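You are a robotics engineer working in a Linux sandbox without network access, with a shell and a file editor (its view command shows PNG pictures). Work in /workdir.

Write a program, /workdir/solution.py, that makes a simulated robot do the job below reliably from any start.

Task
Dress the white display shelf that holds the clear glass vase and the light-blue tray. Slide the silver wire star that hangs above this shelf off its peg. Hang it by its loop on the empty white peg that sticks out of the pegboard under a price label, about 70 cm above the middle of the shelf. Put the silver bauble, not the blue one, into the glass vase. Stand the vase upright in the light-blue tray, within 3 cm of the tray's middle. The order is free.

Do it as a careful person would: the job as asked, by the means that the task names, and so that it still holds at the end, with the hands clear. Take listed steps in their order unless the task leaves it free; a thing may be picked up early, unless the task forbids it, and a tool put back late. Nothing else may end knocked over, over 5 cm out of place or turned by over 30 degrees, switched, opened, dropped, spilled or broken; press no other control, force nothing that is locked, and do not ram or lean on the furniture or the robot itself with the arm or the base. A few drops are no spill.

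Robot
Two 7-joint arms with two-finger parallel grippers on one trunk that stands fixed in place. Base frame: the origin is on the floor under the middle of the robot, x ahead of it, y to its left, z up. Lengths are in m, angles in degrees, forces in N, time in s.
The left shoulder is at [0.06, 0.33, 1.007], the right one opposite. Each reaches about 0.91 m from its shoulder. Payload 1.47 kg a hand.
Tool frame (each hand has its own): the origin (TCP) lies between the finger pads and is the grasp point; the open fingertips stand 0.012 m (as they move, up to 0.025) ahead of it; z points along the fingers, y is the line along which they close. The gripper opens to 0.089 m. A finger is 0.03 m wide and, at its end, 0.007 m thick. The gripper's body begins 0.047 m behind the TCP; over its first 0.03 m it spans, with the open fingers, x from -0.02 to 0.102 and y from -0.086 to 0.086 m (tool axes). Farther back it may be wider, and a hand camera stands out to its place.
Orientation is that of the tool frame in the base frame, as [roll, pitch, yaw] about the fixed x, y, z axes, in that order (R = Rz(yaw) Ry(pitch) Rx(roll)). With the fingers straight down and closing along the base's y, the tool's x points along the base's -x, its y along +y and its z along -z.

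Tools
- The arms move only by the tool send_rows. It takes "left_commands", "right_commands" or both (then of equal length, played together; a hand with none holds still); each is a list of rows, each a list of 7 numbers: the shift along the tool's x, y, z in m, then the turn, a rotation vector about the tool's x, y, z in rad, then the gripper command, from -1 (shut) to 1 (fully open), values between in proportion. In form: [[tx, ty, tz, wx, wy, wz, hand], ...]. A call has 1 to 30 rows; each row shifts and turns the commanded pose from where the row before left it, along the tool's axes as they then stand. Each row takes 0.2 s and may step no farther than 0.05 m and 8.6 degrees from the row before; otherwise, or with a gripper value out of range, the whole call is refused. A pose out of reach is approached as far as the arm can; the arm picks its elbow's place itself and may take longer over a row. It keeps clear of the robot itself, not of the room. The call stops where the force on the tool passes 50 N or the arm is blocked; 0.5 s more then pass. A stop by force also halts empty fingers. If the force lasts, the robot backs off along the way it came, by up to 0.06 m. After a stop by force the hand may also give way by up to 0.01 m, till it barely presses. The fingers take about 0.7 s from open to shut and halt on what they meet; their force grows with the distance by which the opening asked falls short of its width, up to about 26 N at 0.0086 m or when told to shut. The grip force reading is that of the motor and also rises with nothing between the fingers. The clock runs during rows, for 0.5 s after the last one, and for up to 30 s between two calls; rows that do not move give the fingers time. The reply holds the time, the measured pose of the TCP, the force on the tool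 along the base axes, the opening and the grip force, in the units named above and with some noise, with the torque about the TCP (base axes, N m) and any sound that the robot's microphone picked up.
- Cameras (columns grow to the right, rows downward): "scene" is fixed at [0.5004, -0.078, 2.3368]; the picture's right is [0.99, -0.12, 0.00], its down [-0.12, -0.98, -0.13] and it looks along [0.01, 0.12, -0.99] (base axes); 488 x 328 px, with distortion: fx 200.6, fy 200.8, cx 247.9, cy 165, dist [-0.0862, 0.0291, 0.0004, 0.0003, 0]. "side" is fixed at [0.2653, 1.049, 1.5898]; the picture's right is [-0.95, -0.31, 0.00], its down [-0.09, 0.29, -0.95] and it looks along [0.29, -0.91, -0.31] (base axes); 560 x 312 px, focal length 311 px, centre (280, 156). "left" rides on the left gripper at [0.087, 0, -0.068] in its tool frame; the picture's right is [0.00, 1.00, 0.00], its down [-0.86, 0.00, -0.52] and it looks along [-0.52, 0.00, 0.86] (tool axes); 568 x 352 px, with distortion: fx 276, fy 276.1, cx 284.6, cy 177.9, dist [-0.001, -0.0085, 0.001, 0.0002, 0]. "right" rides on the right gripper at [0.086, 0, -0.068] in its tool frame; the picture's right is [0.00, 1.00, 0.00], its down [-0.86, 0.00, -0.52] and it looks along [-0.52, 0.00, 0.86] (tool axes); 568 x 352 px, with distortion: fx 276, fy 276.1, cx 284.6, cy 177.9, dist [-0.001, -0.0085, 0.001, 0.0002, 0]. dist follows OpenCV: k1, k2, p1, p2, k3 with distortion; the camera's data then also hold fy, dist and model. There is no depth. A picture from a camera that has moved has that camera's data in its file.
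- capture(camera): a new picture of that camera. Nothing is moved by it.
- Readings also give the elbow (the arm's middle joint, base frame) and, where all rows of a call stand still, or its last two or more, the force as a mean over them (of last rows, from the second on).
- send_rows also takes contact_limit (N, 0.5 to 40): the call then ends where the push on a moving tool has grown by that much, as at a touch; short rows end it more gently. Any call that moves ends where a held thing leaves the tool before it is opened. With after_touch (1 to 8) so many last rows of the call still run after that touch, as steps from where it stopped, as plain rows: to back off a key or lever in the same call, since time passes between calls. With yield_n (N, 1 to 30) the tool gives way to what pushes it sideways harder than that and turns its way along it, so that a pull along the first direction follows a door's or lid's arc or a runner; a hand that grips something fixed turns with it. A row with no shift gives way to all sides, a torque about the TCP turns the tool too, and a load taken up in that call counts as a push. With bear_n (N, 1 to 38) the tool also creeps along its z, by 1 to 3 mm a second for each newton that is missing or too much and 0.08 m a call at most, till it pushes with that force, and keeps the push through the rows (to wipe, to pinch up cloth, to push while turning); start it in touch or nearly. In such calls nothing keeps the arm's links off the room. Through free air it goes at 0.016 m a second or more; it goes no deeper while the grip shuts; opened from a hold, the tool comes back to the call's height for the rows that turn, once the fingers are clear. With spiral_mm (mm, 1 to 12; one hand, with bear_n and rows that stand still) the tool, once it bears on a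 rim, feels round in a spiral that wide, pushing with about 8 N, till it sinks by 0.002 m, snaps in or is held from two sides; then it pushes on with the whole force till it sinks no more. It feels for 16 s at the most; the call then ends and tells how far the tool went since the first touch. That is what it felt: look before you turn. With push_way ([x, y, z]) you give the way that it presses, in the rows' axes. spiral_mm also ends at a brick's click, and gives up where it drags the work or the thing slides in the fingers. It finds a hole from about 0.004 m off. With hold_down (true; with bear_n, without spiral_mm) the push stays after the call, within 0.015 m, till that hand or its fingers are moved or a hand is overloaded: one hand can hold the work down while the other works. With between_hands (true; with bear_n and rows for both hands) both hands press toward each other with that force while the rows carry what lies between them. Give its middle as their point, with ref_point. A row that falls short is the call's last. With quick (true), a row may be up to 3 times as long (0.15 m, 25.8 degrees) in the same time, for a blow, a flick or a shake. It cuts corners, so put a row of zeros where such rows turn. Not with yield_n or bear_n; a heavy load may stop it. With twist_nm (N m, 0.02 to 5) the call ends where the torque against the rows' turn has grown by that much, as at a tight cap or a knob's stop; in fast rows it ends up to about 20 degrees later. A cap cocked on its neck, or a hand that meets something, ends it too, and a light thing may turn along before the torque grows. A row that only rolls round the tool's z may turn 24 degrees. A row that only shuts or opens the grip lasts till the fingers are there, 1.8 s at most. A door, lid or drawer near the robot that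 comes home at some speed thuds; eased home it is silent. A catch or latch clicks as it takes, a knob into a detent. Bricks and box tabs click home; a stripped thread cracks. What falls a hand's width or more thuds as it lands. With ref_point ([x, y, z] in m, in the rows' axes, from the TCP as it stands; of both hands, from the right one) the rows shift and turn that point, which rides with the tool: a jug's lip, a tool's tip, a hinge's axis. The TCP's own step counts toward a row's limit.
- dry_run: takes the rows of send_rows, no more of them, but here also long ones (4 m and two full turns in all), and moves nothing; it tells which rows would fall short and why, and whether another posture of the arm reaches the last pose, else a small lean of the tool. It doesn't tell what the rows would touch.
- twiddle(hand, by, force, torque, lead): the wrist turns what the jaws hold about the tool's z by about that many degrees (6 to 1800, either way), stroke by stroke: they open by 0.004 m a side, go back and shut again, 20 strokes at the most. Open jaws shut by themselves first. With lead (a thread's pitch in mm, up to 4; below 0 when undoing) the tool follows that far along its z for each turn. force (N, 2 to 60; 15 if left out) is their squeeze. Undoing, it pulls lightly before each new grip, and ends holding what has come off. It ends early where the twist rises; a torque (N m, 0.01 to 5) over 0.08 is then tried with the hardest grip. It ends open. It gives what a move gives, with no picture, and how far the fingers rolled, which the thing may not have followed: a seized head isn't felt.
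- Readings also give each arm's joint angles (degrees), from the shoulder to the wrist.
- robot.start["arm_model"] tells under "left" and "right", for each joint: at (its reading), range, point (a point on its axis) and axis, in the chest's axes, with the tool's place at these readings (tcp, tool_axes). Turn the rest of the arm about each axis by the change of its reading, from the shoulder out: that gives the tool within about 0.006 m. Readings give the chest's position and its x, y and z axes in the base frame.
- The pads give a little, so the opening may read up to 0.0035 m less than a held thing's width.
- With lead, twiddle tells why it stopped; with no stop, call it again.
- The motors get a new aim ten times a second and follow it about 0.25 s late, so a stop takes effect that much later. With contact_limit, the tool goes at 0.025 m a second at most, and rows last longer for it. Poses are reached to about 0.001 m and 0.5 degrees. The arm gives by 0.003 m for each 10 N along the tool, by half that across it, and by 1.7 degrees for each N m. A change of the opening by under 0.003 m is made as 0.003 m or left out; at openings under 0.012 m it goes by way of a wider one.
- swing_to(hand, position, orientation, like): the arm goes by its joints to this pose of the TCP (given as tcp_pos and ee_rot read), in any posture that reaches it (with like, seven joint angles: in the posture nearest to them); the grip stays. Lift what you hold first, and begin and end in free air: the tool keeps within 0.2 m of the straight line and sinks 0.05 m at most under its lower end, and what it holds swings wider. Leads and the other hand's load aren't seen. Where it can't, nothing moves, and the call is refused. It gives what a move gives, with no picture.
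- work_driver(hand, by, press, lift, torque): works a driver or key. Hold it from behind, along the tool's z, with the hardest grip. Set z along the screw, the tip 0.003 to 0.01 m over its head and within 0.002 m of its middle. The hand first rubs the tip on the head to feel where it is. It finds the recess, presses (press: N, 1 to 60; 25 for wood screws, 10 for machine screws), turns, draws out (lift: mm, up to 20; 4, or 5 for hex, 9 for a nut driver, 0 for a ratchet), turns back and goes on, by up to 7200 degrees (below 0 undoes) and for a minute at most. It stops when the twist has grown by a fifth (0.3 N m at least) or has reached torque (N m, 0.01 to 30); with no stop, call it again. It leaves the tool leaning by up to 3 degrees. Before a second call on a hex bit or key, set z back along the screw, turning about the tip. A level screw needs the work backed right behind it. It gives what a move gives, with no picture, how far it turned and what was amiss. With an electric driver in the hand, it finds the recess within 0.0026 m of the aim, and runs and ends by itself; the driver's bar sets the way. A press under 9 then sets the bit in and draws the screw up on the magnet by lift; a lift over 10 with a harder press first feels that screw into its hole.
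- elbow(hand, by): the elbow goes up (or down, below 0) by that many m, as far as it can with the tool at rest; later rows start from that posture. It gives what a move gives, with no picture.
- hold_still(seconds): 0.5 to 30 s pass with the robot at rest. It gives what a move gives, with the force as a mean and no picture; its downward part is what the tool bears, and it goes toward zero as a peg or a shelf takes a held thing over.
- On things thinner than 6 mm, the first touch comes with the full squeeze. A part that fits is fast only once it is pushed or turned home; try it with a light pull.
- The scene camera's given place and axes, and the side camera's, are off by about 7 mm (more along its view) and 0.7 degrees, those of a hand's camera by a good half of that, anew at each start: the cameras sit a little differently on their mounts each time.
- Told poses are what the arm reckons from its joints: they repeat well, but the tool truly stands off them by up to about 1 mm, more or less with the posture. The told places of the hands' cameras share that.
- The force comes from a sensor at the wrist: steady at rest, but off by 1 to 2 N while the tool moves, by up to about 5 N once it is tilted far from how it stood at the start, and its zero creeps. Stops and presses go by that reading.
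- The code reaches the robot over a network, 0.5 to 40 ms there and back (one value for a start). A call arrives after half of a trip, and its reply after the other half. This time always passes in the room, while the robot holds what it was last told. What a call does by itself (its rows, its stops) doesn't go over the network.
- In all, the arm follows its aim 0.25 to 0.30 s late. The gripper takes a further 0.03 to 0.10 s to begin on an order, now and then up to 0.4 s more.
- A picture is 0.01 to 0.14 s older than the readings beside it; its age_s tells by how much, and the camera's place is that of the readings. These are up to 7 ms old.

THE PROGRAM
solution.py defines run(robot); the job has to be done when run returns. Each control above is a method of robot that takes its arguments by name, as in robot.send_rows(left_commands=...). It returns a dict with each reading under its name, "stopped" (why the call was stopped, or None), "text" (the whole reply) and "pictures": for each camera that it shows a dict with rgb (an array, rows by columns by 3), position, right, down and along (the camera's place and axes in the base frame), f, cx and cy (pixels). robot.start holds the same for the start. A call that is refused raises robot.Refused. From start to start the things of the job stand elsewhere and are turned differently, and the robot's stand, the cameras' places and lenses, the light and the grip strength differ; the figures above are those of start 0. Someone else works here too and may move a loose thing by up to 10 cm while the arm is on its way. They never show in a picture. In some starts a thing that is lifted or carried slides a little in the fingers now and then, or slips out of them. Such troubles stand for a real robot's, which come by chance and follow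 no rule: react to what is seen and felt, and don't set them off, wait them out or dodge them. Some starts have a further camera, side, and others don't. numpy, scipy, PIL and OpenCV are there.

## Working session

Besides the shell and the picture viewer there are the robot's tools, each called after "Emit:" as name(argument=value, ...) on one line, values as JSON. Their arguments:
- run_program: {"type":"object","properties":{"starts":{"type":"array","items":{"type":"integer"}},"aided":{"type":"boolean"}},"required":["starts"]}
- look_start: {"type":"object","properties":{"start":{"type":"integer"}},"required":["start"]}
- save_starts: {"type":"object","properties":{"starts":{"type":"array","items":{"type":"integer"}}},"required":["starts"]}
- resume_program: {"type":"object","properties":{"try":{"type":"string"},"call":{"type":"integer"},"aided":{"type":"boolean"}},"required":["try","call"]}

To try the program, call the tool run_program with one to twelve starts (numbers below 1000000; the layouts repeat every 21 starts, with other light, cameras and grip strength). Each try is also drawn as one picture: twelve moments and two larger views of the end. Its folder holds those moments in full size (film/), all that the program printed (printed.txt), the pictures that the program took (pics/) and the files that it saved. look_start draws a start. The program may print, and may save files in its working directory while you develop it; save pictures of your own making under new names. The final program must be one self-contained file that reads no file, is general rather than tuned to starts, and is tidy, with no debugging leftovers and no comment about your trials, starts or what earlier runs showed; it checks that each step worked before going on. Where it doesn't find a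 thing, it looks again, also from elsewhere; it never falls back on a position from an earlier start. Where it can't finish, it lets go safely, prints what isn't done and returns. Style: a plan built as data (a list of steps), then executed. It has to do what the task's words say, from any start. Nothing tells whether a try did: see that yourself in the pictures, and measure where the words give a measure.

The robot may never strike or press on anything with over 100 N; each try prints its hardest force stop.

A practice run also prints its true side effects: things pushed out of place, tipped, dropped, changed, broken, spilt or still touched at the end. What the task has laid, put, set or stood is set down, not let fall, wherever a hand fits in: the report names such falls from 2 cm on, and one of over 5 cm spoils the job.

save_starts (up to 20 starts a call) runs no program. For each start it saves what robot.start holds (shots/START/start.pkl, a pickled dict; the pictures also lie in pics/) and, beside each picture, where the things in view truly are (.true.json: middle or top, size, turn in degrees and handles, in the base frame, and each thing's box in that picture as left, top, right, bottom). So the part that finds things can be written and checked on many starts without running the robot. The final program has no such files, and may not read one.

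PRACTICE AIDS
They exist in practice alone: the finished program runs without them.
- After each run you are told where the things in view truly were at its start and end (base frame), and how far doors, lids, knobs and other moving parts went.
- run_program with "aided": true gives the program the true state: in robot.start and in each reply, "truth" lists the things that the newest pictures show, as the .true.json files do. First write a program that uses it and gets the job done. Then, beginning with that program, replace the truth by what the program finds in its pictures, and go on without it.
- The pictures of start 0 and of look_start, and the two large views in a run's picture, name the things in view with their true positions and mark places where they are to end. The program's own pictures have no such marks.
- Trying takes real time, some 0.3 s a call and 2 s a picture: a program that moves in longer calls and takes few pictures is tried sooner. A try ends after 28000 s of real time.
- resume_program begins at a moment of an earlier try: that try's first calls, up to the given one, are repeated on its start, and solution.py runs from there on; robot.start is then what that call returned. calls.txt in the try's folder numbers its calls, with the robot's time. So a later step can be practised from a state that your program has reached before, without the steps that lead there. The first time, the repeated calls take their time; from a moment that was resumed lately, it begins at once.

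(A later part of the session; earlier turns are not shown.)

```bash
cd /workdir; cat src/e_rig.py src/f_shop.py
```

```text
# ---------------------------------------------------------------- moving the arms

Route = namedtuple("Route", "cost poses")
Choice = namedtuple("Choice", "cost hand way poses")
NO_LOAD = np.zeros((0, 4))


def other(hand):
    return HANDS[hand == "left"]


def steps_between(a, b, pace, spin):
    return max(1, int(np.ceil(max(np.linalg.norm(b.p - a.p) / pace,
                                  angle_between(a.R, b.R) / spin) - 1e-6)))


def crowding(gaps, comfort=0.03):
    """A cost that grows as balls come nearer to obstacles than is comfortable."""
    return (np.maximum(0, 1 - gaps / comfort) ** 2).sum(-1)


def camera_pose(eye, target, top):
    """The tool pose whose camera sees target from eye, a little above the fingers."""
    right, down, ahead = (frame(target - eye, -np.asarray(top)) @ turn(UP, -90 * DEG)).T
    R = turn(right, -8 * DEG) @ np.column_stack([right, down, ahead]) @ CAMERA_AXES.T
    R = Rot.from_matrix(R).as_matrix()
    return Pose(eye - R @ CAMERA_PLACE, R)


class Rig:
    """The robot, with its latest readings and the room that it has to keep clear of."""

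    def __init__(self, robot):
        self.robot, self.readings = robot, robot.start
        self.arms = {hand: Arm(robot.start, hand) for hand in HANDS}
        self.asked = dict.fromkeys(HANDS, WIDE_OPEN)
        self.load = dict.fromkeys(HANDS, NO_LOAD)
        self.mounts = dict.fromkeys(HANDS, np.zeros(6))
        self.room = Room({"trunk": trunk(self.arms.values())})
        self.random = np.random.default_rng(0)

    def pose(self, hand):
        angles = self.readings[f"{hand}_ee_rot"]
        return Pose(np.array(self.readings[f"{hand}_tcp_pos"], float),
                    Rot.from_euler("xyz", angles, degrees=True).as_matrix())

    def posture(self, hand):
        return np.radians(self.readings[f"{hand}_joint angles"])

    def width(self, hand):
        return self.readings[f"{hand}_gripper_width"]

    def force(self, hand):
        self.readings = self.robot.hold_still(seconds=0.6)
        return np.array(self.readings.get(f"{hand}_mean force", self.readings[f"{hand}_force"]))

    def picture(self, hand):
        view = View(self.robot.capture(camera=hand)["pictures"][hand], hand, self.mounts[hand])
        for *centre, radius in self.load[hand]:
            view.hide(place(self.pose(hand), centre), radius)
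        return view

    def send(self, hand, moves, **options):
        command = 2 * self.asked[hand] / WIDE_OPEN - 1
        rows = [[*map(float, move), float(command)] for move in moves]
        self.readings = self.robot.send_rows(**{f"{hand}_commands": rows}, **options)
        return self.readings["stopped"]

    def grip(self, hand, opening):
        self.asked[hand] = opening
        self.send(hand, [np.zeros(6)])
        return self.width(hand)

    def glide(self, hand, *poses, pace=0.03, touch=None):
        """Move in straight lines through the poses. With touch, tell whether one ended it."""
        moves, at = [], self.pose(hand)
        for pose in poses:
            n = steps_between(at, pose, pace, min(8 * DEG, pace * 250 * DEG))
            twist = Rot.from_matrix(at.R.T @ pose.R).as_rotvec() / n
            for k in range(n):
                R = at.R @ Rot.from_rotvec(twist * k).as_matrix()
                moves.append(np.r_[R.T @ (pose.p - at.p) / n, twist])
            at = pose
        options = {"contact_limit": touch} if touch else {}
        for k in range(0, len(moves), 30):
            stopped = self.send(hand, moves[k:k + 30], **options)
            if stopped and touch:
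                return True
            if stopped:
                raise Trouble(f"the {hand} arm was stopped: {stopped}")
        now = self.pose(hand)
        if np.linalg.norm(now.p - at.p) > 0.012 or angle_between(now.R, at.R) > 5 * DEG:
            raise Trouble(f"the {hand} arm fell short of its aim")
        return False

    def surroundings(self, hand, room=None):
        rods = self.arms[other(hand)].rods(self.posture(other(hand)))
        return (room or self.room).plus(other_arm=rods)

    def balls(self, hand, opening=None):
        return np.vstack([hand_balls(self.width(hand) if opening is None else opening),
                          self.load[hand]])

    def gaps(self, hand, q, room, balls):
        """For each posture, how far each ball of the arm, hand and load is from touching."""
        arm = self.arms[hand]
        tcp, rot, points, _ = arm.forward(q)
        centres = balls[:, :3] @ rot.transpose(0, 2, 1) + tcp[:, None]
        upper_arm = rod_distance(centres, arm.shoulder, points[:, 2:3]) - 0.08 - balls[:, 3]
        return np.hstack([np.minimum(room.gaps(centres, balls[:, 3]), upper_arm),
                          room.gaps(*arm.links(q))])

    def rehearse(self, hand, q, p, R, room, balls, margin):
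        """Follow straight lines through poses (p, R) from postures q, many at once.

        Gives the indices of those that get through, their last postures and their costs.
        """
        arm, alive = self.arms[hand], np.arange(len(q))
        gaps, slack = self.gaps(hand, q, room, balls), arm.slack(q)
        margin = np.minimum(margin, gaps.min(1) - 0.002)
        least_slack = np.minimum(9 * DEG, slack - DEG)
        gaps, slack = np.ones_like(gaps), np.ones_like(slack)
        for leg in range(p.shape[1] - 1):
            shift = p[:, leg + 1] - p[:, leg]
            twist = Rot.from_matrix(np.swapaxes(R[:, leg], 1, 2) @ R[:, leg + 1]).as_rotvec()
            steps = np.ceil(np.maximum(np.linalg.norm(shift, axis=1) / 0.03,
                                       np.linalg.norm(twist, axis=1) / (8 * DEG)))
            for k in itertools.count(1):
                i = alive[steps[alive] >= k]
                if not len(i):
                    break
                share = (k / steps[i])[:, None]
                aim = R[i, leg] @ Rot.from_rotvec(twist[i] * share).as_matrix()
                after, ok = arm.solve(p[i, leg] + shift[i] * share, aim, q[i], 3)
                ok &= np.abs(after - q[i]).max(1) < 22 * DEG
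                q[i], slack[i] = after, np.minimum(slack[i], arm.slack(after))
                gaps[i] = np.minimum(gaps[i], self.gaps(hand, after, room, balls))
                ok &= (slack[i] > least_slack[i]) & (gaps[i].min(1) > margin[i])
                alive = np.setdiff1d(alive, i[~ok])
        cost = crowding(gaps) + np.maximum(0, 2.5 - slack / (10 * DEG)) + arm.awkwardness(q)
        return alive, q[alive], cost[alive]

    def ways(self, hand, p, R, spread):
        """Ways to poses (p, R) through two poses between, bent at random by about spread."""
        arm, now, n = self.arms[hand], self.posture(hand), len(p)
        seeds = np.where(self.random.random((n, 1)) < 0.4, now, (arm.low + arm.high) / 2)
        seeds += self.random.normal(0, 1, (n, 7)) * [0.5, 0.4, 0.5, 0.3, 0.5, 0.6, 1.0]
        goal, ok = arm.solve(p, R, seeds, 20, ease=0.1)
        knots = np.linspace(np.tile(now, (n, 1)), goal, 4, axis=1)
        bend = self.random.normal(0, 1, (n, 1, 7)) + self.random.normal(0, 0.6, (n, 2, 7))
        knots[:, 1:3] += bend * spread * self.random.random((n, 1, 1))
        tcp, rot, _, _ = arm.forward(knots.reshape(-1, 7))
        tcp, rot = tcp.reshape(n, 4, 3), rot.reshape(n, 4, 3, 3)
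        tcp[:, 3], rot[:, 3] = p, R
        length = np.linalg.norm(np.diff(knots, axis=1), axis=2).sum(1)
        return np.flatnonzero(ok), tcp, rot, length

    def screen(self, hand, routes, room, balls):
        """The routes' poses as arrays, and a lower bound on the cost of each."""
        p = np.array([[pose.p for pose in route.poses] for route in routes])
        R = np.array([[pose.R for pose in route.poses] for route in routes])
        stretch = np.linalg.norm(p - HAND_LENGTH * R[..., 2] - self.arms[hand].shoulder, axis=2).max(1)
        least = np.full(len(routes), np.inf)
        i = np.flatnonzero(stretch < REACH)
        gaps = room.gaps(balls[:, :3] @ np.swapaxes(R[i], -1, -2) + p[i, :, None], balls[:, 3]).min(1)
        least[i] = np.where(gaps.min(1) > 0.002, crowding(gaps), np.inf)
        return p, R, least + [route.cost for route in routes]

    def choose(self, hand, routes, touching=(), opening=None, room=None):
        """The best of the routes for this arm, with a free way to its first pose, or None.

        Along the route itself, the things named in touching don't count as obstacles.
        """
        room, balls = self.surroundings(hand, room), self.balls(hand, opening)
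        at_work, now = room.without(*touching), self.posture(hand)
        p, R, least = self.screen(hand, routes, at_work, balls)
        first = balls[:, :3] @ np.swapaxes(R[:, 0], 1, 2) + p[:, :1]
        margins = np.minimum(0.015, room.gaps(first, balls[:, 3]).min(1) - 0.002)
        least[margins <= 0] = np.inf
        order = np.argsort(least)[:np.isfinite(least).sum()]
        best = None
        for spread, k in itertools.product((0.4, 0.8), range(0, min(len(order), 400), 40)):
            if best and best.cost < least[order[k]] + 2.5 + k / 40:
                continue
            index = np.resize(order[k:k + 40], 400)
            i, way_p, way_R, length = self.ways(hand, p[index, 0], R[index, 0], spread)
            j, q, cost = self.rehearse(hand, np.tile(now, (len(i), 1)), way_p[i], way_R[i],
                                       room, balls, margins[index[i]])
            i = i[j]
            j, _, more = self.rehearse(hand, q, p[index[i]], R[index[i]], at_work, balls, 0.002)
            i = i[j]
            total = [routes[n].cost for n in index[i]] + 0.2 * length[i] + 0.5 * cost[j] + more
            if len(i) and (not best or total.min() < best.cost):
                i = i[np.argmin(total)]
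                way = [Pose(*pose) for pose in zip(way_p[i, 1:], way_R[i, 1:])]
                best = Choice(total.min(), hand, way, routes[index[i]].poses)
        return best

    def choose_among(self, hands, routes, **options):
        choices = [self.choose(hand, routes, **options) for hand in hands if routes]
        return min(filter(None, choices), key=lambda choice: choice.cost, default=None)

    def go_on(self, hand, routes, touching=()):
        """The poses of the best route that begins about where the hand is, or None."""
        now, room = self.pose(hand), self.surroundings(hand).without(*touching)
        routes = [Route(cost + angle_between(now.R, poses[0].R) / (3 * DEG), [now, *poses])
                  for cost, poses in routes if np.linalg.norm(poses[0].p - now.p) < 0.03
                  and angle_between(now.R, poses[0].R) < 12 * DEG]
        if not routes:
            return None
        p, R, least = self.screen(hand, routes, room, self.balls(hand))
        i = np.flatnonzero(np.isfinite(least))
        q = np.tile(self.posture(hand), (len(i), 1))
        j, _, cost = self.rehearse(hand, q, p[i], R[i], room, self.balls(hand), 0.002)
        costs = cost + [routes[n].cost for n in i[j]]
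        return routes[i[j][np.argmin(costs)]].poses[1:] if len(j) else None

    def travel(self, choice):
        """Bring the arm to the first pose of the chosen route."""
        self.glide(choice.hand, *choice.way, pace=0.045)

    def look(self, hands, target, offset, top=None):
        """A view of target from about that offset, or None if no camera can be brought there.

        If top is given, that direction is to point up in the picture.
        """
        target, offset, routes = np.array(target, float), np.array(offset, float), []
        blinds = self.surroundings(hands[0], Room()) if len(hands) == 1 else Room()
        for stray in np.linspace(0, 1, 200) ** 0.7:
            miss = self.random.normal(0, 0.3 * stray, 3)
            roll = self.random.normal(0, 0.7 * stray)
            eye = target + offset + np.linalg.norm(offset) * miss
            up = self.random.normal(size=3) if top is None else turn(offset, roll) @ top
            hidden = blinds.gaps(np.linspace(eye, target, 12)[:-2], 0.0).min() < 0.02
            cost = 8 * np.linalg.norm(miss) + 5 * hidden + (0 if top is None else abs(roll))
            routes.append(Route(cost, [camera_pose(eye, target, up)]))
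        choice = self.choose_among(hands, routes)
        if choice:
            self.travel(choice)
        return choice and self.picture(choice.hand)

    def park(self, hand, rest):
        """Bring the hand to about that place, out of the other one's way."""
        if np.linalg.norm(self.pose(hand).p - rest) > 0.15:
            misses = self.random.normal(0, 0.04, (80, 3))
            fingers = unit(AHEAD - UP) + self.random.normal(0, 0.3, (80, 3))
            routes = [Route(10 * np.linalg.norm(miss), [Pose(rest + miss, frame(z, AHEAD + UP))])
                      for miss, z in zip(misses, fingers)]
            choice = self.choose(hand, routes)
            if choice:
                self.travel(choice)
# ---------------------------------------------------------------- knowing the shelf

LOOSE = ("vase", "tray", "silver bauble", "blue bauble")
FROM_ABOVE = ((-0.14, 0.0, 0.32), (-0.2, 0.18, 0.26), (-0.2, -0.18, 0.26))
FROM_AHEAD = ((-0.26, -0.16, 0.04), (-0.26, 0.16, 0.04), (-0.3, 0.0, 0.12))


def obstacles(name, pose, wall):
    """Boxes and rods that cover a thing."""
    p = pose.p
    if name == "vase":
        return [(p + 0.05 * UP, p + 0.2 * UP, 0.078),
                (p + (-0.048, -0.048, 0.2), p + (0.048, 0.048, VASE_HEIGHT))]
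    if name == "tray":
        return [(a, b, 0.006) for a, b in closed(place(pose, TRAY_CORNERS) + 0.006 * UP)]
    if name == "star":
        corners = place(pose, grid((-0.04, 0.04), (-0.2, 0.2), (-0.17, 0.27)))
        return [(corners.min(0), corners.max(0))]
    if name.endswith("peg"):
        return [(p + a, p + b, 0.008) for a, b in peg_wires(wall.x - p[0])]
    return [(p, p + 0.015 * UP, BAUBLE_RADIUS)]


def furniture(wall, middle):
    """The pegboard, the shelves and the neighbouring goods around a shelf with that middle."""
    x, z, edge = wall.x, wall.shelf, middle - BAY_EDGE
    return {"board": [((x, -2, 0), (x + 1, 2, 3))],
            "shelf": [((x - SHELF_DEPTH, -2, 0), (x, 2, z)), ((x - 0.52, -2, 0), (x, 2, z - 0.07))],
            "pictures": [((x - 0.35, -2, z + 0.84), (x, 2, 3))],
            "next bay": [((x - 0.35, -2, 0), (x, edge, z + 0.26)),
                         ((x - 0.41, -2, 0), (x, edge, z + 0.23)),
                         ((x - 0.35, -2, 0), (x, edge - 0.04, 3))]}


class Things(dict):
    """The poses of the things that have been found, by name."""

    def __missing__(self, name):
        raise Trouble(f"the {name} hasn't been found")


class Shop:
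    """Where the shelf and the things are, and the looks that keep this up to date."""

    def __init__(self, rig):
        self.rig, self.wall, self.things = rig, None, Things()

    def note(self, name, pose):
        self.things[name] = pose
        self.rig.room = self.rig.room.plus(**{name: obstacles(name, pose, self.wall)})

    def forget(self, name):
        self.things.pop(name, None)
        self.rig.room = self.rig.room.without(name)

    def keep_off(self, depth, height):
        """Keep the arms that far from the pegboard, up to that height above the shelf."""
        x, z = self.wall
        self.rig.room = self.rig.room.plus(unseen=[((x - depth, -2, 0), (x, 2, z + height))])

    def rest(self, hand):
        side = np.sign(self.rig.arms[hand].shoulder[1])
        self.rig.park(hand, np.array([min(self.wall.x - 0.46, 0.33), 0.55 * side, self.wall.shelf + 0.42]))

    def looks(self, *requests):
        """Views for the requests that can be met, each taken only when it is asked for."""
        return filter(None, (self.rig.look(*request) for request in requests))

    def find(self, name, views, more, near=None):
        """Find a thing in the views, taking further ones from more while it doesn't show."""
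        finder, enough = FINDERS[name]
        views = list(views)
        for extra in itertools.chain([[]], ([view] for view in more)):
            views += extra
            for chosen in filter(None, [views] + [extra] * (len(views) > 1)):
                pose, score = finder(chosen, self.wall, near)
                if score >= enough:
                    self.note(name, pose)
                    return pose
        raise Trouble(f"the {name} isn't to be seen")

    def spot(self, name, hands=HANDS, views=()):
        """Find a thing again near where it was, with the views at hand or new ones by the hands."""
        near = self.things[name]
        target = near.p + 0.1 * UP * (name in ("vase", "star"))
        offsets = FROM_AHEAD if name == "star" else FROM_ABOVE
        return self.find(name, views, self.looks(*[(hands, target, offset) for offset in offsets]), near)

    def survey(self):
        views = self.find_wall()
        self.find_star_and_pegs(views)
        self.scan_shelf(LOOSE)

    def find_wall(self):
        """Measure the pegboard, the shelf's height and the cameras' mounts. Gives the views."""
        rig = self.rig
        first = [rig.picture(hand) for hand in HANDS]
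        for raises in itertools.count():
            strength, board = max((guess_board(view, np.arange(0.55, 1.1, 0.002)) for view in first),
                                  key=lambda guess: guess[0])
            if strength > 40:
                break
            if raises == 3:
                raise Trouble("the pegboard isn't to be seen")
            for hand in HANDS:
                p, R = rig.pose(hand)
                rig.glide(hand, Pose(p - 0.02 * AHEAD, turn(LEFT, -15 * DEG) @ R))
                first.append(rig.picture(hand))
        x, z = self.wall = Wall(board[0], shelf_height(first, board[0]))
        rig.room = rig.room.plus(**furniture(self.wall, -1.0))
        self.keep_off(0.35, 2.0)
        for hand in HANDS:
            excess = rig.pose(hand).p[0] - (x - 0.44)
            if excess > 0:
                rig.glide(hand, shifted(rig.pose(hand), -excess * AHEAD))
        left, right = ["left"], ["right"]
        requests = [(left, (x - 0.2, 0.40, z + 0.54), (-0.30, -0.22, 0.08), UP - 2 * LEFT),
                    (left, (x - 0.2, 0.42, z + 0.52), (-0.34, 0.0, 0.15), UP),
                    (left, (x - 0.2, 0.36, z + 0.56), (-0.28, 0.27, 0.0), UP),
                    (right, (x - 0.1, -0.2, z + 0.35), (-0.38, 0.0, 0.2), UP + 2 * LEFT),
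                    (right, (x - 0.12, 0.03, z + 0.66), (-0.34, -0.3, 0.0), UP),
                    (right, (x - 0.12, 0.03, z + 0.66), (-0.33, -0.1, -0.25))]
        views = []
        for last in (False, False, True):
            views += self.looks(*requests)
            try:
                rig.mounts, board = calibrate(first + views, x)
                break
            except Trouble:
                if last:
                    raise
                requests = [request[:3] for request in requests]
        self.wall = Wall(board[0], shelf_height(first + views, board[0]))
        return views

    def find_star_and_pegs(self, views):
        x, z = self.wall
        more = self.looks(*[(HANDS, (x - 0.2, y, z + 0.5), offset)
                            for offset in FROM_AHEAD for y in (0.4, 0.0, -0.4)])
        loop = self.find("star", views, more).p + STAR_APEX
        ys = np.arange(-0.6, 0.8, 0.004)
        rods = find_rods(views, self.wall, ys[np.abs(ys - loop[1]) > 0.15],
                         z + PEG_HEIGHT + np.arange(-0.05, 0.05, 0.004), 8)
        self.note("old peg", Pose(np.r_[x - 0.33, loop[1:]], np.eye(3)))
        for rod, last in zip(rods, [False] * (len(rods) - 1) + [True]):
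            self.note("new peg", Pose(np.r_[x - 0.33, rod.pose.p[1:]], np.eye(3)))
            self.rig.room = self.rig.room.plus(**furniture(self.wall, rod.pose.p[1]))
            self.keep_off(0.33, 0.3)
            try:
                self.measure_peg("new peg", ["right"], (-0.17, -0.17, -0.06), (-0.17, 0.0, -0.18))
                break
            except Trouble:
                if last:
                    raise
        self.measure_peg("old peg", ["left"], (-0.2, 0.18, -0.02), (-0.26, -0.08, -0.12))

    def measure_peg(self, name, hands, *offsets):
        near = self.things[name]
        target = np.r_[self.wall.x - 0.17, near.p[1:]]
        views = list(self.looks(*[(hands, target, offset) for offset in offsets]))
        self.find(name, views, self.looks((HANDS, target, (-0.2, 0.1, -0.15))), near)

    def scan_shelf(self, names):
        """Look along the whole shelf for these things, and forget those that aren't on it."""
        (x, z), middle = self.wall, self.things["new peg"].p[1]
        self.keep_off(0.33, 0.3)
        views = list(self.looks(
            (["left"], (x - 0.16, middle + 0.28, z), (-0.24, 0.1, 0.3)),
            *[(["right"], (x - 0.16, middle + y, z + 0.1), (-0.1, 0.0, 0.42), AHEAD)
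              for y in (0.03, -0.2, -0.4)]))
        more = self.looks(*[(HANDS, (x - 0.16, middle + y, z + 0.05), offset)
                            for offset in FROM_ABOVE[:2] for y in (0.35, 0.1, -0.15, -0.4)])
        for name, spare in zip(names, itertools.tee(more, len(names))):
            try:
                self.find(name, views, spare)
            except Trouble:
                self.forget(name)
        self.rig.room = self.rig.room.without("unseen")
```

```bash
cd /workdir; cat src/g_routes.py src/h_job.py src/i_plan.py; cat dev/wrap.py
```

```text
# ---------------------------------------------------------------- grasps and paths

Grasp = namedtuple("Grasp", "cost pose")
RIM_OPENING, WIRE_OPENING, BAUBLE_OPENING = 0.03, 0.018, 0.08
STAR_AND_PEGS = ("star", "old peg", "new peg")
VASE_LIFT = 0.025
VASE_BALLS = np.array([[0, 0, 0.03, 0.062], [0, 0, 0.09, 0.067], [0, 0, 0.15, 0.072],
                       [0, 0, 0.208, 0.076]])


def carrying(grasps, paths, back):
    """Tool routes that take a thing with each grasp along each path, with approach and retreat."""
    routes = []
    for grasp, path in itertools.product(grasps, paths):
        tools = [compose(pose, grasp.pose) for pose in path.poses]
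        routes.append(Route(grasp.cost + path.cost, [backed(tools[0], back), *tools, backed(tools[-1], back)]))
    return routes


def path_gaps(room, points, radii, poses):
    """How near each of a thing's balls comes to an obstacle along a path."""
    stops = [place(pose, points) for pose in poses]
    swept = np.vstack([np.linspace(a, b, 12) for a, b in zip(stops, stops[1:])])
    return room.gaps(swept, radii).min(0)


def vase_grasps():
    """Pinches on each wall just under the rim, with the fingers along the wall."""
    (belly, low), (rim, high) = ((VASE_INSIDE + VASE_OUTSIDE)[1:] / 2) * [np.cos(30 * DEG), 1]
    grasps = []
    for wall, side, tilt in itertools.product(range(6), (-1, 1), (0, -10, 10, -20, 20)):
        out = turn(UP, (30 + 60 * wall) * DEG) @ AHEAD
        down = unit((belly - rim) * out + (low - high) * UP)
        R = frame(down, side * np.cross(UP, out)) @ turn(LEFT, tilt * DEG)
        grasps.append(Grasp((tilt / 10) ** 2, Pose(rim * out + high * UP + 0.008 * down, R)))
    return grasps


def vase_paths(room, start, goal, lifted=False):
    """Ways for the vase, close above the shelf, from a pose to a place, ending turned any way."""
    room, paths = room.without("vase", "tray", "shelf"), []
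    yaw = np.arctan2(start.R[1, 0], start.R[0, 0])
    height = goal[2] + VASE_LIFT
    over, above = np.r_[start.p[:2], height], np.r_[goal[:2], height]
    for swerve, rise in [(0, 0), (0.05, 0), (-0.05, 0), (0.1, 0), (-0.1, 0), (0, 0.1)]:
        places = [over + rise * UP, (over + above) / 2 + swerve * AHEAD + rise * UP,
                  above + rise * UP, above, goal]
        gap = path_gaps(room, VASE_BALLS[:, :3], VASE_BALLS[:, 3],
                        [Pose(p, np.eye(3)) for p in places[:3]]).min()
        ends = room.gaps(VASE_BALLS[:, :3] + np.array([over, goal])[:, None], VASE_BALLS[:, 3]).min()
        if gap > min(0.015, ends - 0.002):
            for spin in np.arange(-60, 61, 15) * DEG:
                turns = [turn(UP, yaw + share * spin) for share in (0, 0.5, 1, 1, 1)]
                cost = 10 * abs(swerve) + 80 * rise + abs(spin)
                paths.append(Route(cost, [start, *map(Pose, places, turns)]))
    return paths


def downward_frames():
    """Tool orientations with the fingers pointing down or slantwise down, closing level."""
    frames = []
    for tilt, heading, side in itertools.product((5, 20, 35, 50, 62), range(0, 360, 15), (-1, 1)):
        level = turn(UP, heading * DEG) @ AHEAD
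        frames.append(frame(np.sin(tilt * DEG) * level - np.cos(tilt * DEG) * UP, side * (level + UP)))
    return frames


def bauble_routes(middle):
    """Hand routes that come down on a bauble, grasp it and lift it a little."""
    routes = []
    for R in downward_frames():
        grasp = backed(Pose(middle, R), 0.006)
        routes.append(Route(0.0, [backed(grasp, 0.07), grasp, shifted(grasp, 0.04 * UP)]))
    return routes


def release_routes(mouth, held, cap):
    """Hand routes that bring a bauble down to the vase's mouth, as near as the fingers allow.

    Held is the bauble's middle in the tool frame, and cap the way its cap points there.
    """
    routes, balls = [], hand_balls(BAUBLE_OPENING)
    for R in downward_frames():
        lowest = ((balls[:, :3] - held) @ R[2] - balls[:, 3]).min()
        release = Pose(mouth + (0.006 - lowest) * UP - R @ held, R)
        askew = 0 if cap is None else np.arccos(np.clip(R[2] @ cap, -1, 1))
        routes.append(Route((askew / (25 * DEG)) ** 2, [shifted(release, 0.04 * UP), release]))
    return routes


def star_grasps():
    """Pinches on the two upright spokes, just under the wires that cross them."""
    spoke = turn(AHEAD, STAR_LEAN) @ UP
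    return [Grasp(0.0, Pose(0.052 * spoke - 0.005 * AHEAD, frame(AHEAD, side * spoke))) for side in (-1, 1)]


def by_the_eye(eye, R):
    """The star's pose with the widest part of its loop at that place."""
    return Pose(eye - R @ STAR_EYE, R)


def star_exits(star, peg):
    """Poses that lift the star on a peg and slide it off, with the peg's tip passing the loop's eye."""
    eye, tip = place(star, STAR_EYE), peg.p + PEG_TIP
    return [by_the_eye(np.r_[x, eye[1], tip[2]], star.R) for x in (eye[0], tip[0] - 0.025)]


def star_entries(room, wall, peg):
    """Paths that thread the star's loop over a peg's tip and let it down, clear of what stands below."""
    room, paths = room.without(*STAR_AND_PEGS), []
    tip, points = peg.p + PEG_TIP, along(star_wires()[:10], 0.01)[0]
    for depth, roll, yaw in itertools.product(np.arange(0.04, wall.x - peg.p[0] - 0.05, 0.02),
                                              (0, -7, 7, -14, 14), (0, -15, 15)):
        R = turn(UP, yaw * DEG) @ turn(AHEAD, roll * DEG)
        seat = peg.p + depth * AHEAD
        poses = [by_the_eye(tip - 0.03 * AHEAD, R), by_the_eye(np.r_[peg.p[:2], tip[2]], R),
                 by_the_eye(seat + 0.004 * UP, R), by_the_eye(seat, np.eye(3)),
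                 Pose(seat - STAR_APEX, np.eye(3))]
        gap = path_gaps(room, points, STAR_WIRE / 2, poses).min()
        cost = 10 * depth + abs(roll) / 10 + abs(yaw) / 10 + 12 * max(0, 1 - gap / 0.03) ** 2
        paths.append(Route(cost, poses))
    return sorted(paths, key=lambda path: path.cost)[:30]


def star_crossings(start, entries):
    """Paths that take the star from in front of one peg across to the start of each entry."""
    paths = []
    for entry, swing in itertools.product(entries, (0, -20, 20, -40)):
        first = entry.poses[0]
        front = np.r_[min(start.p[0], first.p[0]), (start.p[1] + first.p[1]) / 2, start.p[2]]
        above = np.r_[first.p[:2], start.p[2]]
        poses = [start, Pose(front, turn(UP, swing * DEG)), Pose(above, first.R), *entry.poses]
        paths.append(Route(entry.cost + abs(swing) / 30, poses))
    return paths
# ---------------------------------------------------------------- the steps of the job

Hold = namedtuple("Hold", "hand name grasp home")
OPENINGS = {"vase": RIM_OPENING, "star": WIRE_OPENING, "silver bauble": BAUBLE_OPENING}


class Job:
    """The steps. Each one checks its own result and raises Trouble if that isn't right."""

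    def __init__(self, robot):
        self.rig = Rig(robot)
        self.shop = Shop(self.rig)
        self.things = self.shop.things
        self.hold = None
        self.unsure = False

    # Taking and carrying.

    def clear_hands(self):
        for hand in HANDS:
            self.shop.rest(hand)
            if self.rig.asked[hand] < WIDE_OPEN:
                self.rig.grip(hand, WIDE_OPEN)

    def get_ready(self):
        """Take the hands out of the way, and look at the shelf again if there has been trouble."""
        if self.unsure:
            self.shop.scan_shelf(LOOSE)
            self.unsure = False
        self.clear_hands()

    def reach(self, name, hands, opening, routes, touching):
        """Bring a hand in front of a thing, following the thing if it was moved meanwhile."""
        rig = self.rig
        for _ in range(4):
            choice = rig.choose_among(hands, routes(), touching=touching, opening=opening)
            if not choice:
                raise Trouble(f"no hand can get at the {name}")
            hand = choice.hand
            if opening is not None:
                rig.grip(hand, opening)
            rig.travel(choice)
            self.shop.spot(name, [other(hand)], [rig.picture(hand)])
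            poses = rig.go_on(hand, routes(), touching)
            if poses:
                return hand, poses
            self.shop.rest(other(hand))
        raise Trouble(f"the {name} isn't where the hand comes for it")

    def seize(self, name, hands, routes, touching):
        """Move in and shut the fingers. Gives the force on the hand while it was still empty."""
        rig = self.rig
        hand, (before, grasp, *_) = self.reach(name, hands, OPENINGS[name], routes, touching)
        rig.glide(hand, before)
        empty = rig.force(hand)
        if rig.glide(hand, grasp, pace=0.005, touch=4):
            rig.glide(hand, before, pace=0.01)
            raise Trouble(f"the fingers met something on their way to the {name}")
        rig.grip(hand, 0.0)
        home = self.things[name]
        self.hold = Hold(hand, name, compose(inverse(home), grasp), home)
        if not self.holding():
            raise Trouble(f"the fingers have shut without the {name}")
        return empty

    def holding(self):
        return bool(self.hold) and self.rig.width(self.hold.hand) > 0.001

    def weigh(self, empty, weight):
        """Make sure that the lifted thing hangs on the hand."""
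        hand, name, _, home = self.hold
        if empty[2] - self.rig.force(hand)[2] < weight / 2:
            self.carry(home, pace=0.003, touch=4)
            self.release()
            raise Trouble(f"the {name} hasn't come up with the hand")

    def carried(self):
        """Where the held thing is now."""
        hand, name, grasp, _ = self.hold
        self.shop.note(name, compose(self.rig.pose(hand), inverse(grasp)))
        return self.things[name]

    def carry(self, *poses, **options):
        """Move the held thing through these poses of its own."""
        hand, name, grasp, _ = self.hold
        touched = self.rig.glide(hand, *[compose(pose, grasp) for pose in poses], **options)
        self.carried()
        if not self.holding():
            raise Trouble(f"the {name} has slipped out of the fingers")
        return touched

    def pick_path(self, paths, touching):
        """The best of the held thing's paths that the arm can follow from where it is."""
        hand, name, grasp, _ = self.hold
        routes = [Route(cost, poses[1:]) for cost, poses in carrying([Grasp(0, grasp)], paths, 0.06)]
        tools = self.rig.go_on(hand, routes, touching)
        if not tools:
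            raise Trouble(f"there is no free way for the {name}")
        return [compose(tool, inverse(grasp)) for tool in tools[:-1]]

    def regard(self, shape, views, free):
        """See how the held thing sits in the fingers now, from the first view that shows it."""
        hand, name, _, _ = self.hold
        tool, expected = self.rig.pose(hand), self.carried()
        for view in views:
            pose, score = find_held([view], self.shop.wall, shape, expected, tool, free)
            if score > 0.25:
                self.hold = self.hold._replace(grasp=compose(inverse(pose), tool))
                return self.carried()
        raise Trouble(f"the {name} isn't to be seen in the hand")

    def release(self):
        """Open the fingers and draw them back."""
        rig, (hand, name, _, _) = self.rig, self.hold
        rig.grip(hand, OPENINGS[name])
        self.hold, rig.load[hand] = None, NO_LOAD
        rig.glide(hand, backed(rig.pose(hand), 0.06), pace=0.005, touch=5)

    # The bauble.

    def mouth(self):
        return self.things["vase"].p + VASE_HEIGHT * UP

    def take_bauble(self):
        rig, name = self.rig, "silver bauble"
        releases = release_routes(self.mouth(), 0.006 * UP, None)
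        hands = [hand for hand in HANDS if rig.choose(hand, releases, ["vase"], BAUBLE_OPENING)]
        self.seize(name, hands, lambda: bauble_routes(self.things[name].p), [name])
        hand, _, grasp, home = self.hold
        if abs(rig.width(hand) - 2 * BAUBLE_RADIUS) > 0.004:
            self.release()
            raise Trouble("the bauble isn't well between the fingers")
        self.carry(shifted(home, 0.04 * UP), pace=0.01)
        rig.load[hand] = np.array([[*inverse(grasp).p, BAUBLE_RADIUS + 0.002]])
        self.shop.forget(name)

    def let_bauble_into_vase(self):
        hand, held = self.hold.hand, inverse(self.hold.grasp)
        _, poses = self.reach("vase", [hand], None,
                              lambda: release_routes(self.mouth(), held.p, held.R[:, 2]), ["vase"])
        if self.rig.glide(hand, *poses, pace=0.005, touch=4):
            self.rig.glide(hand, poses[0], pace=0.01)
            raise Trouble("the hand met the vase")
        if not self.holding():
            raise Trouble("the bauble has slipped out of the fingers")
        self.release()

    def put_bauble_back(self):
        hand, _, grasp, home = self.hold
        tool = compose(home, grasp)
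        choice = self.rig.choose(hand, [Route(0.0, [shifted(tool, 0.04 * UP)])])
        if not choice:
            raise Trouble("there is no free way back for the bauble")
        self.rig.travel(choice)
        self.put_down()

    def look_into_vase(self):
        target = self.things["vase"].p + 0.12 * UP
        views = list(self.shop.looks(*[(HANDS, target, (-0.12, y, 0.33)) for y in (0.07, -0.07)]))
        self.shop.spot("vase", HANDS, views)
        return views

    def bauble_in_vase(self):
        views = self.look_into_vase()
        vase, tray = self.things["vase"], self.things["tray"]
        s = bauble_within(views, vase, np.linalg.norm(vase.p - tray.p) < 0.05)
        print("within %.2f" % s)
        return s > 0.3

    # The vase.

    def tray_floor(self):
        return self.things["tray"].p + TRAY_FLOOR * UP

    def take_vase(self):
        def routes():
            paths = vase_paths(self.rig.room, self.things["vase"], self.tray_floor())
            return carrying(vase_grasps(), paths, 0.06)

        empty = self.seize("vase", HANDS, routes, ["vase"])
        self.carry(shifted(self.hold.home, 0.015 * UP), pace=0.005)
        self.weigh(empty, VASE_WEIGHT)

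    def carry_vase(self, goal):
        """Bring the vase, upright, to just above a place."""
        path = self.pick_path(vase_paths(self.rig.room, self.carried(), goal), ["vase"])
        self.carry(*path[1:-1], pace=0.02)

    def carry_vase_to_tray(self):
        rig, hand = self.rig, self.hold.hand
        for _ in range(5):
            self.carry_vase(self.tray_floor())
            view = rig.picture(hand)
            more = self.shop.looks(*[([other(hand)], self.carried().p + 0.1 * UP, offset)
                                     for offset in FROM_ABOVE])
            vase = self.regard(VASE, itertools.chain([view], more), np.ones(6))
            self.shop.spot("tray", [other(hand)], [view])
            if np.linalg.norm((vase.p - self.tray_floor())[:2]) < 0.005 and vase.R[2, 2] > np.cos(3 * DEG):
                return
        raise Trouble("the vase doesn't come to rest over the tray's middle")

    def set_vase_down(self):
        vase, floor = self.carried(), self.tray_floor()[2]
        if not self.carry(Pose(np.r_[vase.p[:2], floor - 0.015], vase.R), pace=0.002, touch=5):
            raise Trouble("the vase has met no floor")
        if self.carried().p[2] > floor + 0.008:
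            raise Trouble("the vase has met something above the tray's floor")
        self.release()

    def put_vase_back(self):
        self.carry_vase(self.hold.home.p)
        self.put_down()

    def vase_in_tray(self):
        tray = self.shop.spot("tray", HANDS, self.look_into_vase())
        return np.linalg.norm((self.things["vase"].p - tray.p)[:2]) < 0.02

    # The star.

    def entries(self, peg):
        return star_entries(self.rig.room, self.shop.wall, self.things[peg])

    def peg_at(self, star):
        """The peg that is nearest to the star's loop."""
        loop = place(star, STAR_EYE)
        return min((self.things[name] for name in STAR_AND_PEGS[1:]), key=lambda peg: abs(peg.p - loop)[1])

    def take_star(self):
        def routes():
            star = self.things["star"]
            lifted, free = star_exits(star, self.peg_at(star))
            paths = [Route(cost, [star, lifted, *poses])
                     for cost, poses in star_crossings(free, self.entries("new peg"))]
            return carrying(star_grasps(), paths, 0.07)

        empty = self.seize("star", HANDS, routes, STAR_AND_PEGS)
        self.carry(shifted(self.hold.home, 0.012 * UP), pace=0.004)
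        self.weigh(empty, STAR_WEIGHT)

    def regard_star(self):
        hand = other(self.hold.hand)
        side = np.sign(self.rig.arms[hand].shoulder[1])
        target = place(self.carried(), 0.08 * UP)
        views = self.shop.looks(*[([hand], target, (-0.24, 0.27 * side, z), UP) for z in (0.08, 0.2, -0.05)])
        self.regard(STAR, views, [1, 0, 1, 0, 1, 0])

    def slide_star_off(self):
        """Free the star from the peg that it is on or at, if any."""
        for _ in range(3):
            star = self.carried()
            peg, eye = self.peg_at(star), place(star, STAR_EYE)
            if abs(eye - peg.p)[1] > 0.05 or eye[0] < peg.p[0] + PEG_TIP[0] - 0.015:
                return
            if self.carry(*star_exits(star, peg), pace=0.005, touch=4):
                self.carry(shifted(self.carried(), 0.006 * unit(star.p - self.carried().p)))
                self.regard_star()
        raise Trouble("the star keeps catching on the peg")

    def hang_star(self, peg="new peg"):
        rig, hand = self.rig, self.hold.hand
        self.shop.rest(other(hand))
        path = self.pick_path(star_crossings(self.carried(), self.entries(peg)), STAR_AND_PEGS)
        self.carry(*path[1:4], pace=0.02)
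        self.regard_star()
        *way, seat = self.pick_path(self.entries(peg), STAR_AND_PEGS)
        self.carry(way[0])
        if self.carry(*way[1:], pace=0.005, touch=4):
            raise Trouble("the star's loop has met the peg")
        free = rig.force(hand)
        for height in np.arange(0.008, -0.012, -0.001):
            self.carry(shifted(seat, height * UP))
            if rig.force(hand)[2] - free[2] > 0.4 * STAR_WEIGHT:
                return self.release()
        raise Trouble("the peg doesn't take the star's weight")

    def put_star_back(self):
        self.slide_star_off()
        self.hang_star("old peg")

    def star_on_peg(self):
        star, peg = self.shop.spot("star"), self.things["new peg"]
        off = place(star, STAR_APEX) - peg.p
        return off[0] > 0 and np.linalg.norm(off[1:]) < 0.012

    # After trouble.

    def put_down(self):
        """Lower what the hand holds until it rests on something, and let go of it."""
        tool = self.rig.pose(self.hold.hand)
        lowest = Pose(np.r_[tool.p[:2], self.shop.wall.shelf], tool.R)
        self.rig.glide(self.hold.hand, lowest, pace=0.003, touch=4)
        self.release()

    def recover(self):
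        """Take back a hand that has lost its thing. Nothing on the shelf is taken as known."""
        if self.hold and not self.holding():
            self.release()
        self.unsure = not self.hold
# ---------------------------------------------------------------- the plan

Task = namedtuple("Task", "goal fetch deliver put_back check")
TRIES = 3


def make_plan(job):
    """The star comes last: on its new peg it is in the way of whatever goes into the tray."""
    return [
        Task("put the silver bauble into the vase",
             fetch=[job.get_ready, job.take_bauble],
             deliver=[job.let_bauble_into_vase],
             put_back=job.put_bauble_back, check=job.bauble_in_vase),
        Task("stand the vase in the middle of the tray",
             fetch=[job.get_ready, job.take_vase],
             deliver=[job.carry_vase_to_tray, job.set_vase_down],
             put_back=job.put_vase_back, check=job.vase_in_tray),
        Task("hang the star on the empty peg",
             fetch=[job.get_ready, job.take_star],
             deliver=[job.slide_star_off, job.hang_star],
             put_back=job.put_star_back, check=job.star_on_peg),
    ]


def succeeds(*steps):
    """Run steps until one has trouble. A last step that is a check decides the result."""
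    try:
        return [step() for step in steps][-1] not in (False,)
    except Trouble as trouble:
        print(f"Trouble: {trouble}.")
        return False


def carry_out(job, task):
    """Try a task a few times, and leave nothing in the hands."""
    for _ in range(TRIES):
        if succeeds(*([] if job.hold else task.fetch), *task.deliver, task.check):
            return True
        succeeds(job.recover)
    for last_resort in (task.put_back, job.put_down):
        if job.hold:
            succeeds(last_resort)
    return False


def run(robot):
    job = Job(robot)
    plan = undone = make_plan(job)
    if succeeds(job.shop.survey):
        undone = [task for task in plan if not carry_out(job, task)]
        succeeds(job.clear_hands)
    for task in undone:
        print(f"Not done: {task.goal}.")


# ---- development wrapper (not part of the final program)
import pickle as _pickle, time as _time, traceback as _tb
SPY = None
def _say(*a): print(*a, file=SPY.log, flush=True)
def _fmt(p): return '%s %s' % (np.round(p.p, 4).tolist(), np.degrees(Rot.from_matrix(p.R).as_rotvec()).round(1).tolist()) if p is not None else None
class _Spy:
    def __init__(s, robot):
        s._r = robot; s.start = robot.start; s.Refused = robot.Refused; s.shots = []; s.calls = []; s.tag = 'start'
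        s.last = {k: v for k, v in robot.start.items() if k not in ('pictures', 'truth', 'arm_model')}; s.n = 0
        s.log = open('log.txt', 'w'); s.finds = []
    def keep(s, c, p, truth):
        p = dict(p); p.update(cam=c, name=s.tag, truth=truth, state=s.last, call=s.n); s.shots.append(p)
    def __getattr__(s, name):
        def call(**kw):
            try: rep = getattr(s._r, name)(**kw)
            except s.Refused as e:
                print('   REFUSED', name, str(e)[:150], file=s.log, flush=True); s.n += 1; raise
            s.n += 1
            if 'left_tcp_pos' in rep: s.last = {k: v for k, v in rep.items() if k not in ('pictures', 'truth')}
            if name == 'capture':
                s.keep(kw['camera'], rep['pictures'][kw['camera']], rep.get('truth'))
                print(s.n, 'shot', len(s.shots) - 1, kw['camera'], s.tag, file=s.log, flush=True)
            else:
                h = kw.get('hand') or ('left' if 'left_commands' in kw else 'right' if 'right_commands' in kw else None); l = s.last
                extra = '%d rows lim %s' % (len(kw[h + '_commands']), kw.get('contact_limit')) if name == 'send_rows' else ''
                heard = [x for x in rep['text'].split('\n') if 'heard' in x]
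                if h: print(s.n, 't', l['clock'], h, extra, l[h + '_tcp_pos'], 'q', [round(a) for a in l[h + '_joint angles']], 'F', l[h + '_force'], 'w', l[h + '_gripper_width'], 'g', l[h + '_grasp_force'], rep['stopped'] or '', *heard, file=s.log, flush=True)
                else: print(s.n, 't', l['clock'], name, l.get('left_mean force'), l.get('right_mean force'), *heard, file=s.log, flush=True)
            return rep
        return call
def _wrap_method(cls, name):
    f = getattr(cls, name)
    def g(self, *a, **k):
        old = SPY.tag; SPY.tag = name; _say('==', name, *[x for x in a if isinstance(x, str)])
        try: return f(self, *a, **k)
        except Trouble as e: _say('   !!', name, e); raise
        finally: SPY.tag = old
    g.__name__ = name; setattr(cls, name, g)
def _wrap_finder(label, f):
    def g(views, *a, **k):
        t = _time.time(); r = f(views, *a, **k); ids = [v.shot for v in views]
        _say('   find', label, ids, _fmt(r.pose), 's%.2f' % r.score, '%.1fs' % (_time.time() - t))
        SPY.finds.append((label, ids, None if r.pose is None else tuple(r.pose), float(r.score))); return r
    return g
for _n in list(vars(Job)):
    if _n not in ('__init__', 'carried', 'carry', 'mouth', 'tray_floor', 'entries', 'holding', 'peg_at', 'pick_path') and callable(getattr(Job, _n)) and not _n.startswith('_'): _wrap_method(Job, _n)
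for _n in ('find_wall', 'find_star_and_pegs', 'measure_peg', 'scan_shelf', 'spot'): _wrap_method(Shop, _n)
for _k, (_f, _e) in list(FINDERS.items()): FINDERS[_k] = (_wrap_finder(_k, _f), _e)
find_held = _wrap_finder('held', find_held)
_picture = Rig.picture
def _pic(self, hand):
    v = _picture(self, hand); v.shot = len(SPY.shots) - 1; SPY.rig = self; return v
Rig.picture = _pic
_among = Rig.choose_among
def _am(self, hands, routes, **k):
    t = _time.time(); c = _among(self, hands, routes, **k); _say('   choose', hands, len(routes), c and (c.hand, round(c.cost, 1)), '%.1fs' % (_time.time() - t)); return c
Rig.choose_among = _am
_init = Shop.__init__
def _in(self, *a): _init(self, *a); SPY.shop = self
Shop.__init__ = _in
_inner = run
def run(robot):
    global SPY
    SPY = _Spy(robot); t0 = _time.time(); c0 = _time.process_time()
    try: _inner(SPY)
    except Exception: _tb.print_exc()
    finally:
        _pickle.dump(SPY.shots, open('shots.pkl', 'wb'))
        _pickle.dump(dict(finds=SPY.finds, mounts=SPY.rig.mounts, wall=tuple(SPY.shop.wall or ()), things={k: tuple(v) for k, v in SPY.shop.things.items()}), open('state.pkl', 'wb'))
        print('calls', SPY.n, 'shots', len(SPY.shots), 'clock', SPY.last.get('clock'), 'real %.0f cpu %.0f' % (_time.time() - t0, _time.process_time() - c0))
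```

```bash
cd /workdir; ls runs | tail -20; ls runs/015_start21; grep -n "take_vase" runs/015_start21/log.txt | head; awk '/== take_vase/{c++} c>=1' runs/015_start21/log.txt | head -70 | cut -c1-230
```

```text
011_start6
011_start7
011_start8
011_start9
012_start11
012_start13
012_start14
012_start15
012_start16
012_start17
012_start18
012_start19
012_start20
013_start0
014_start0
014_start22
015_start21
015_start23
015_start24
015_start25
calls.txt
film
film.png
log.txt
pics
printed.txt
shots.pkl
solution.py
state.pkl
104:== take_vase
125:   !! take_vase the vase hasn't come up with the hand
169:== take_vase
== take_vase
== seize vase
== reach vase
   choose ('left', 'right') 3240 ('right', np.float64(0.9)) 1.4s
56 t 149.0 right 1 rows lim None [0.3237, -0.5478, 1.1873] q [-6, -57, -26, 133, -12, 64, -22] F [0.5, -0.2, 0.3] w 0.0295 g 0.1 
57 t 152.2 right 13 rows lim None [0.5699, -0.4685, 1.0986] q [19, -4, -30, 104, -12, 64, -55] F [0.4, -0.5, 0.4] w 0.0295 g 0.0 
58 shot 20 right reach
== spot vase
   find vase [20] [0.5555, -0.4572, 0.76] [0.0, 0.0, -11.1] s0.45 0.4s
59 t 153.8 right 1 rows lim None [0.5711, -0.4705, 1.0988] q [19, -4, -30, 104, -12, 63, -57] F [0.3, -0.2, 0.3] w 0.0295 g 0.0 
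60 t 154.9 hold_still [0.21, -0.13, 0.24] [0.3, -0.19, 0.23]
61 t 158.1 right 13 rows lim 4 [0.5853, -0.4832, 1.0413] q [17, 1, -31, 109, -10, 54, -57] F [0.3, -0.4, 0.2] w 0.0295 g 0.0 
62 t 160.3 right 1 rows lim None [0.5852, -0.4832, 1.0409] q [17, 1, -31, 109, -10, 54, -57] F [-0.1, 0.1, 0.1] w 0.0031 g 25.7 
63 t 161.8 right 4 rows lim None [0.5851, -0.4828, 1.0613] q [17, 0, -31, 107, -10, 57, -58] F [-0.6, 0.9, 2.3] w 0.0031 g 20.9 
== weigh
64 t 162.9 hold_still [0.28, -0.1, 0.18] [-0.59, 0.46, 3.19]
65 t 164.0 right 7 rows lim 4 [0.585, -0.4827, 1.0613] q [17, 0, -30, 107, -10, 57, -58] F [-0.7, -0.1, -0.6] w 0.0031 g 25.2 stopped in row 3 (right hand): the force on the tool changed by as much as was asked; the commanded pose
== release
66 t 165.8 right 1 rows lim None [0.585, -0.4826, 1.0604] q [17, 0, -30, 107, -10, 57, -58] F [0.5, -0.5, 0.1] w 0.0301 g 0.0 
67 t 168.8 right 12 rows lim 5 [0.5707, -0.4699, 1.1173] q [18, -3, -29, 101, -12, 66, -57] F [0.5, 0.0, -0.4] w 0.0301 g 0.1 
   !! weigh the vase hasn't come up with the hand
   !! take_vase the vase hasn't come up with the hand
== recover
== get_ready
== scan_shelf
   choose ['left'] 200 ('left', np.float64(3.3)) 1.0s
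68 t 174.0 left 17 rows lim None [0.4586, 0.3817, 1.0572] q [44, -44, -54, 133, -4, 59, -142] F [0.2, 0.2, 0.2] w 0.0887 g 0.0 
69 shot 21 left scan_shelf
   choose ['right'] 200 ('right', np.float64(0.7)) 0.7s
70 t 178.8 right 13 rows lim None [0.5102, 0.0178, 1.1731] q [40, -2, 7, 97, -29, 61, 55] F [0.4, -0.2, 0.2] w 0.0301 g 0.1 
71 shot 22 right scan_shelf
   choose ['right'] 200 ('right', np.float64(0.5)) 0.7s
72 t 182.2 right 9 rows lim None [0.5089, -0.2113, 1.1742] q [35, -28, -12, 123, -25, 52, 33] F [0.6, -0.2, 0.6] w 0.0301 g 0.0 
73 shot 23 right scan_shelf
   choose ['right'] 200 ('right', np.float64(0.5)) 0.7s
74 t 185.8 right 7 rows lim None [0.5122, -0.41, 1.1731] q [34, -37, -34, 124, -24, 52, 8] F [0.5, -0.4, 0.4] w 0.0301 g 0.0 
75 shot 24 right scan_shelf
   find vase [21, 22, 23, 24] [0.5626, -0.4596, 0.76] [0.0, 0.0, 48.6] s0.45 3.0s
   find tray [21, 22, 23, 24] [0.5977, -0.0229, 0.76] [0.0, 0.0, 7.3] s0.94 3.4s
   find silver bauble [21, 22, 23, 24] [0.554, -0.4585, 0.79] [0.0, 0.0, -0.0] s0.35 0.6s
   choose ('left', 'right') 200 ('left', np.float64(3.4)) 1.6s
76 t 199.6 left 23 rows lim None [0.4834, 0.4223, 1.0701] q [29, -37, -48, 135, 15, 48, -104] F [0.4, 0.3, 0.0] w 0.0887 g 0.1 
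77 shot 25 left scan_shelf
   find silver bauble [21, 22, 23, 24, 25] [0.554, -0.4585, 0.79] [0.0, 0.0, -0.0] s0.35 0.8s
   find silver bauble [25] [0.6486, 0.6835, 0.79] [-0.0, -0.0, -0.0] s0.34 0.1s
   choose ('left', 'right') 200 ('right', np.float64(2.7)) 1.2s
78 t 205.0 right 13 rows lim None [0.5062, 0.0776, 1.1157] q [51, 3, -2, 102, -30, 49, 42] F [0.5, -1.1, 0.3] w 0.0301 g 0.0 
79 shot 26 right scan_shelf
   find silver bauble [21, 22, 23, 24, 25, 26] [0.6417, -0.535, 0.79] [-0.0, 0.0, -0.0] s0.31 0.9s
   find silver bauble [26] [0.4808, 0.1711, 0.79] [-0.0, -0.0, 0.0] s0.37 0.2s
   choose ('left', 'right') 200 ('right', np.float64(2.9)) 1.8s
80 t 211.3 right 14 rows lim None [0.5201, -0.2158, 1.114] q [58, -32, -42, 128, -7, 45, -54] F [0.9, -0.8, 0.7] w 0.0301 g 0.1 
81 shot 27 right scan_shelf
   find silver bauble [21, 22, 23, 24, 25, 26, 27] [0.6417, -0.535, 0.79] [-0.0, 0.0, -0.0] s0.31 1.1s
   find silver bauble [27] [0.5553, -0.467, 0.79] [-0.0, 0.0, -0.0] s0.36 0.2s
   choose ('left', 'right') 200 ('right', np.float64(3.6)) 0.7s
82 t 215.2 right 7 rows lim None [0.5384, -0.4296, 1.0954] q [39, -29, -48, 125, -9, 46, -37] F [0.5, -0.5, 0.7] w 0.0301 g 0.1 
83 shot 28 right scan_shelf
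   find silver bauble [21, 22, 23, 24, 25, 26, 27, 28] [0.6419, -0.535, 0.79] [0.0, 0.0, 0.0] s0.34 1.2s
   find silver bauble [28] [0.5573, -0.4597, 0.79] [-0.0, -0.0, 0.0] s0.44 0.2s
   find blue bauble [21, 22, 23, 24] [0.5768, 0.2282, 0.79] [0.0, -0.0, -0.0] s0.98 0.6s
== clear_hands
84 t 220.6 left 10 rows lim None [0.3147, 0.5526, 1.1872] q [-12, -50, -35, 128, 14, 71, -49] F [0.3, -0.4, 0.0] w 0.0887 g 0.0 
85 t 223.9 right 9 rows lim None [0.3471, -0.5379, 1.1858] q [20, -43, -39, 110, -14, 89, -22] F [0.5, -0.5, 0.3] w 0.0301 g 0.2 
86 t 225.3 right 1 rows lim None [0.3473, -0.5377, 1.1857] q [20, -43, -39, 110, -14, 89, -22] F [0.4, -0.6, 0.3] w 0.0883 g 0.0 
== take_vase
== seize vase
== reach vase
   choose ('left', 'right') 3240 ('right', np.float64(1.0)) 2.7s
87 t 228.6 right 1 rows lim None [0.3473, -0.5377, 1.1857] q [20, -43, -39, 110, -14, 89, -22] F [0.5, -0.7, 0.3] w 0.0295 g 0.0 
```

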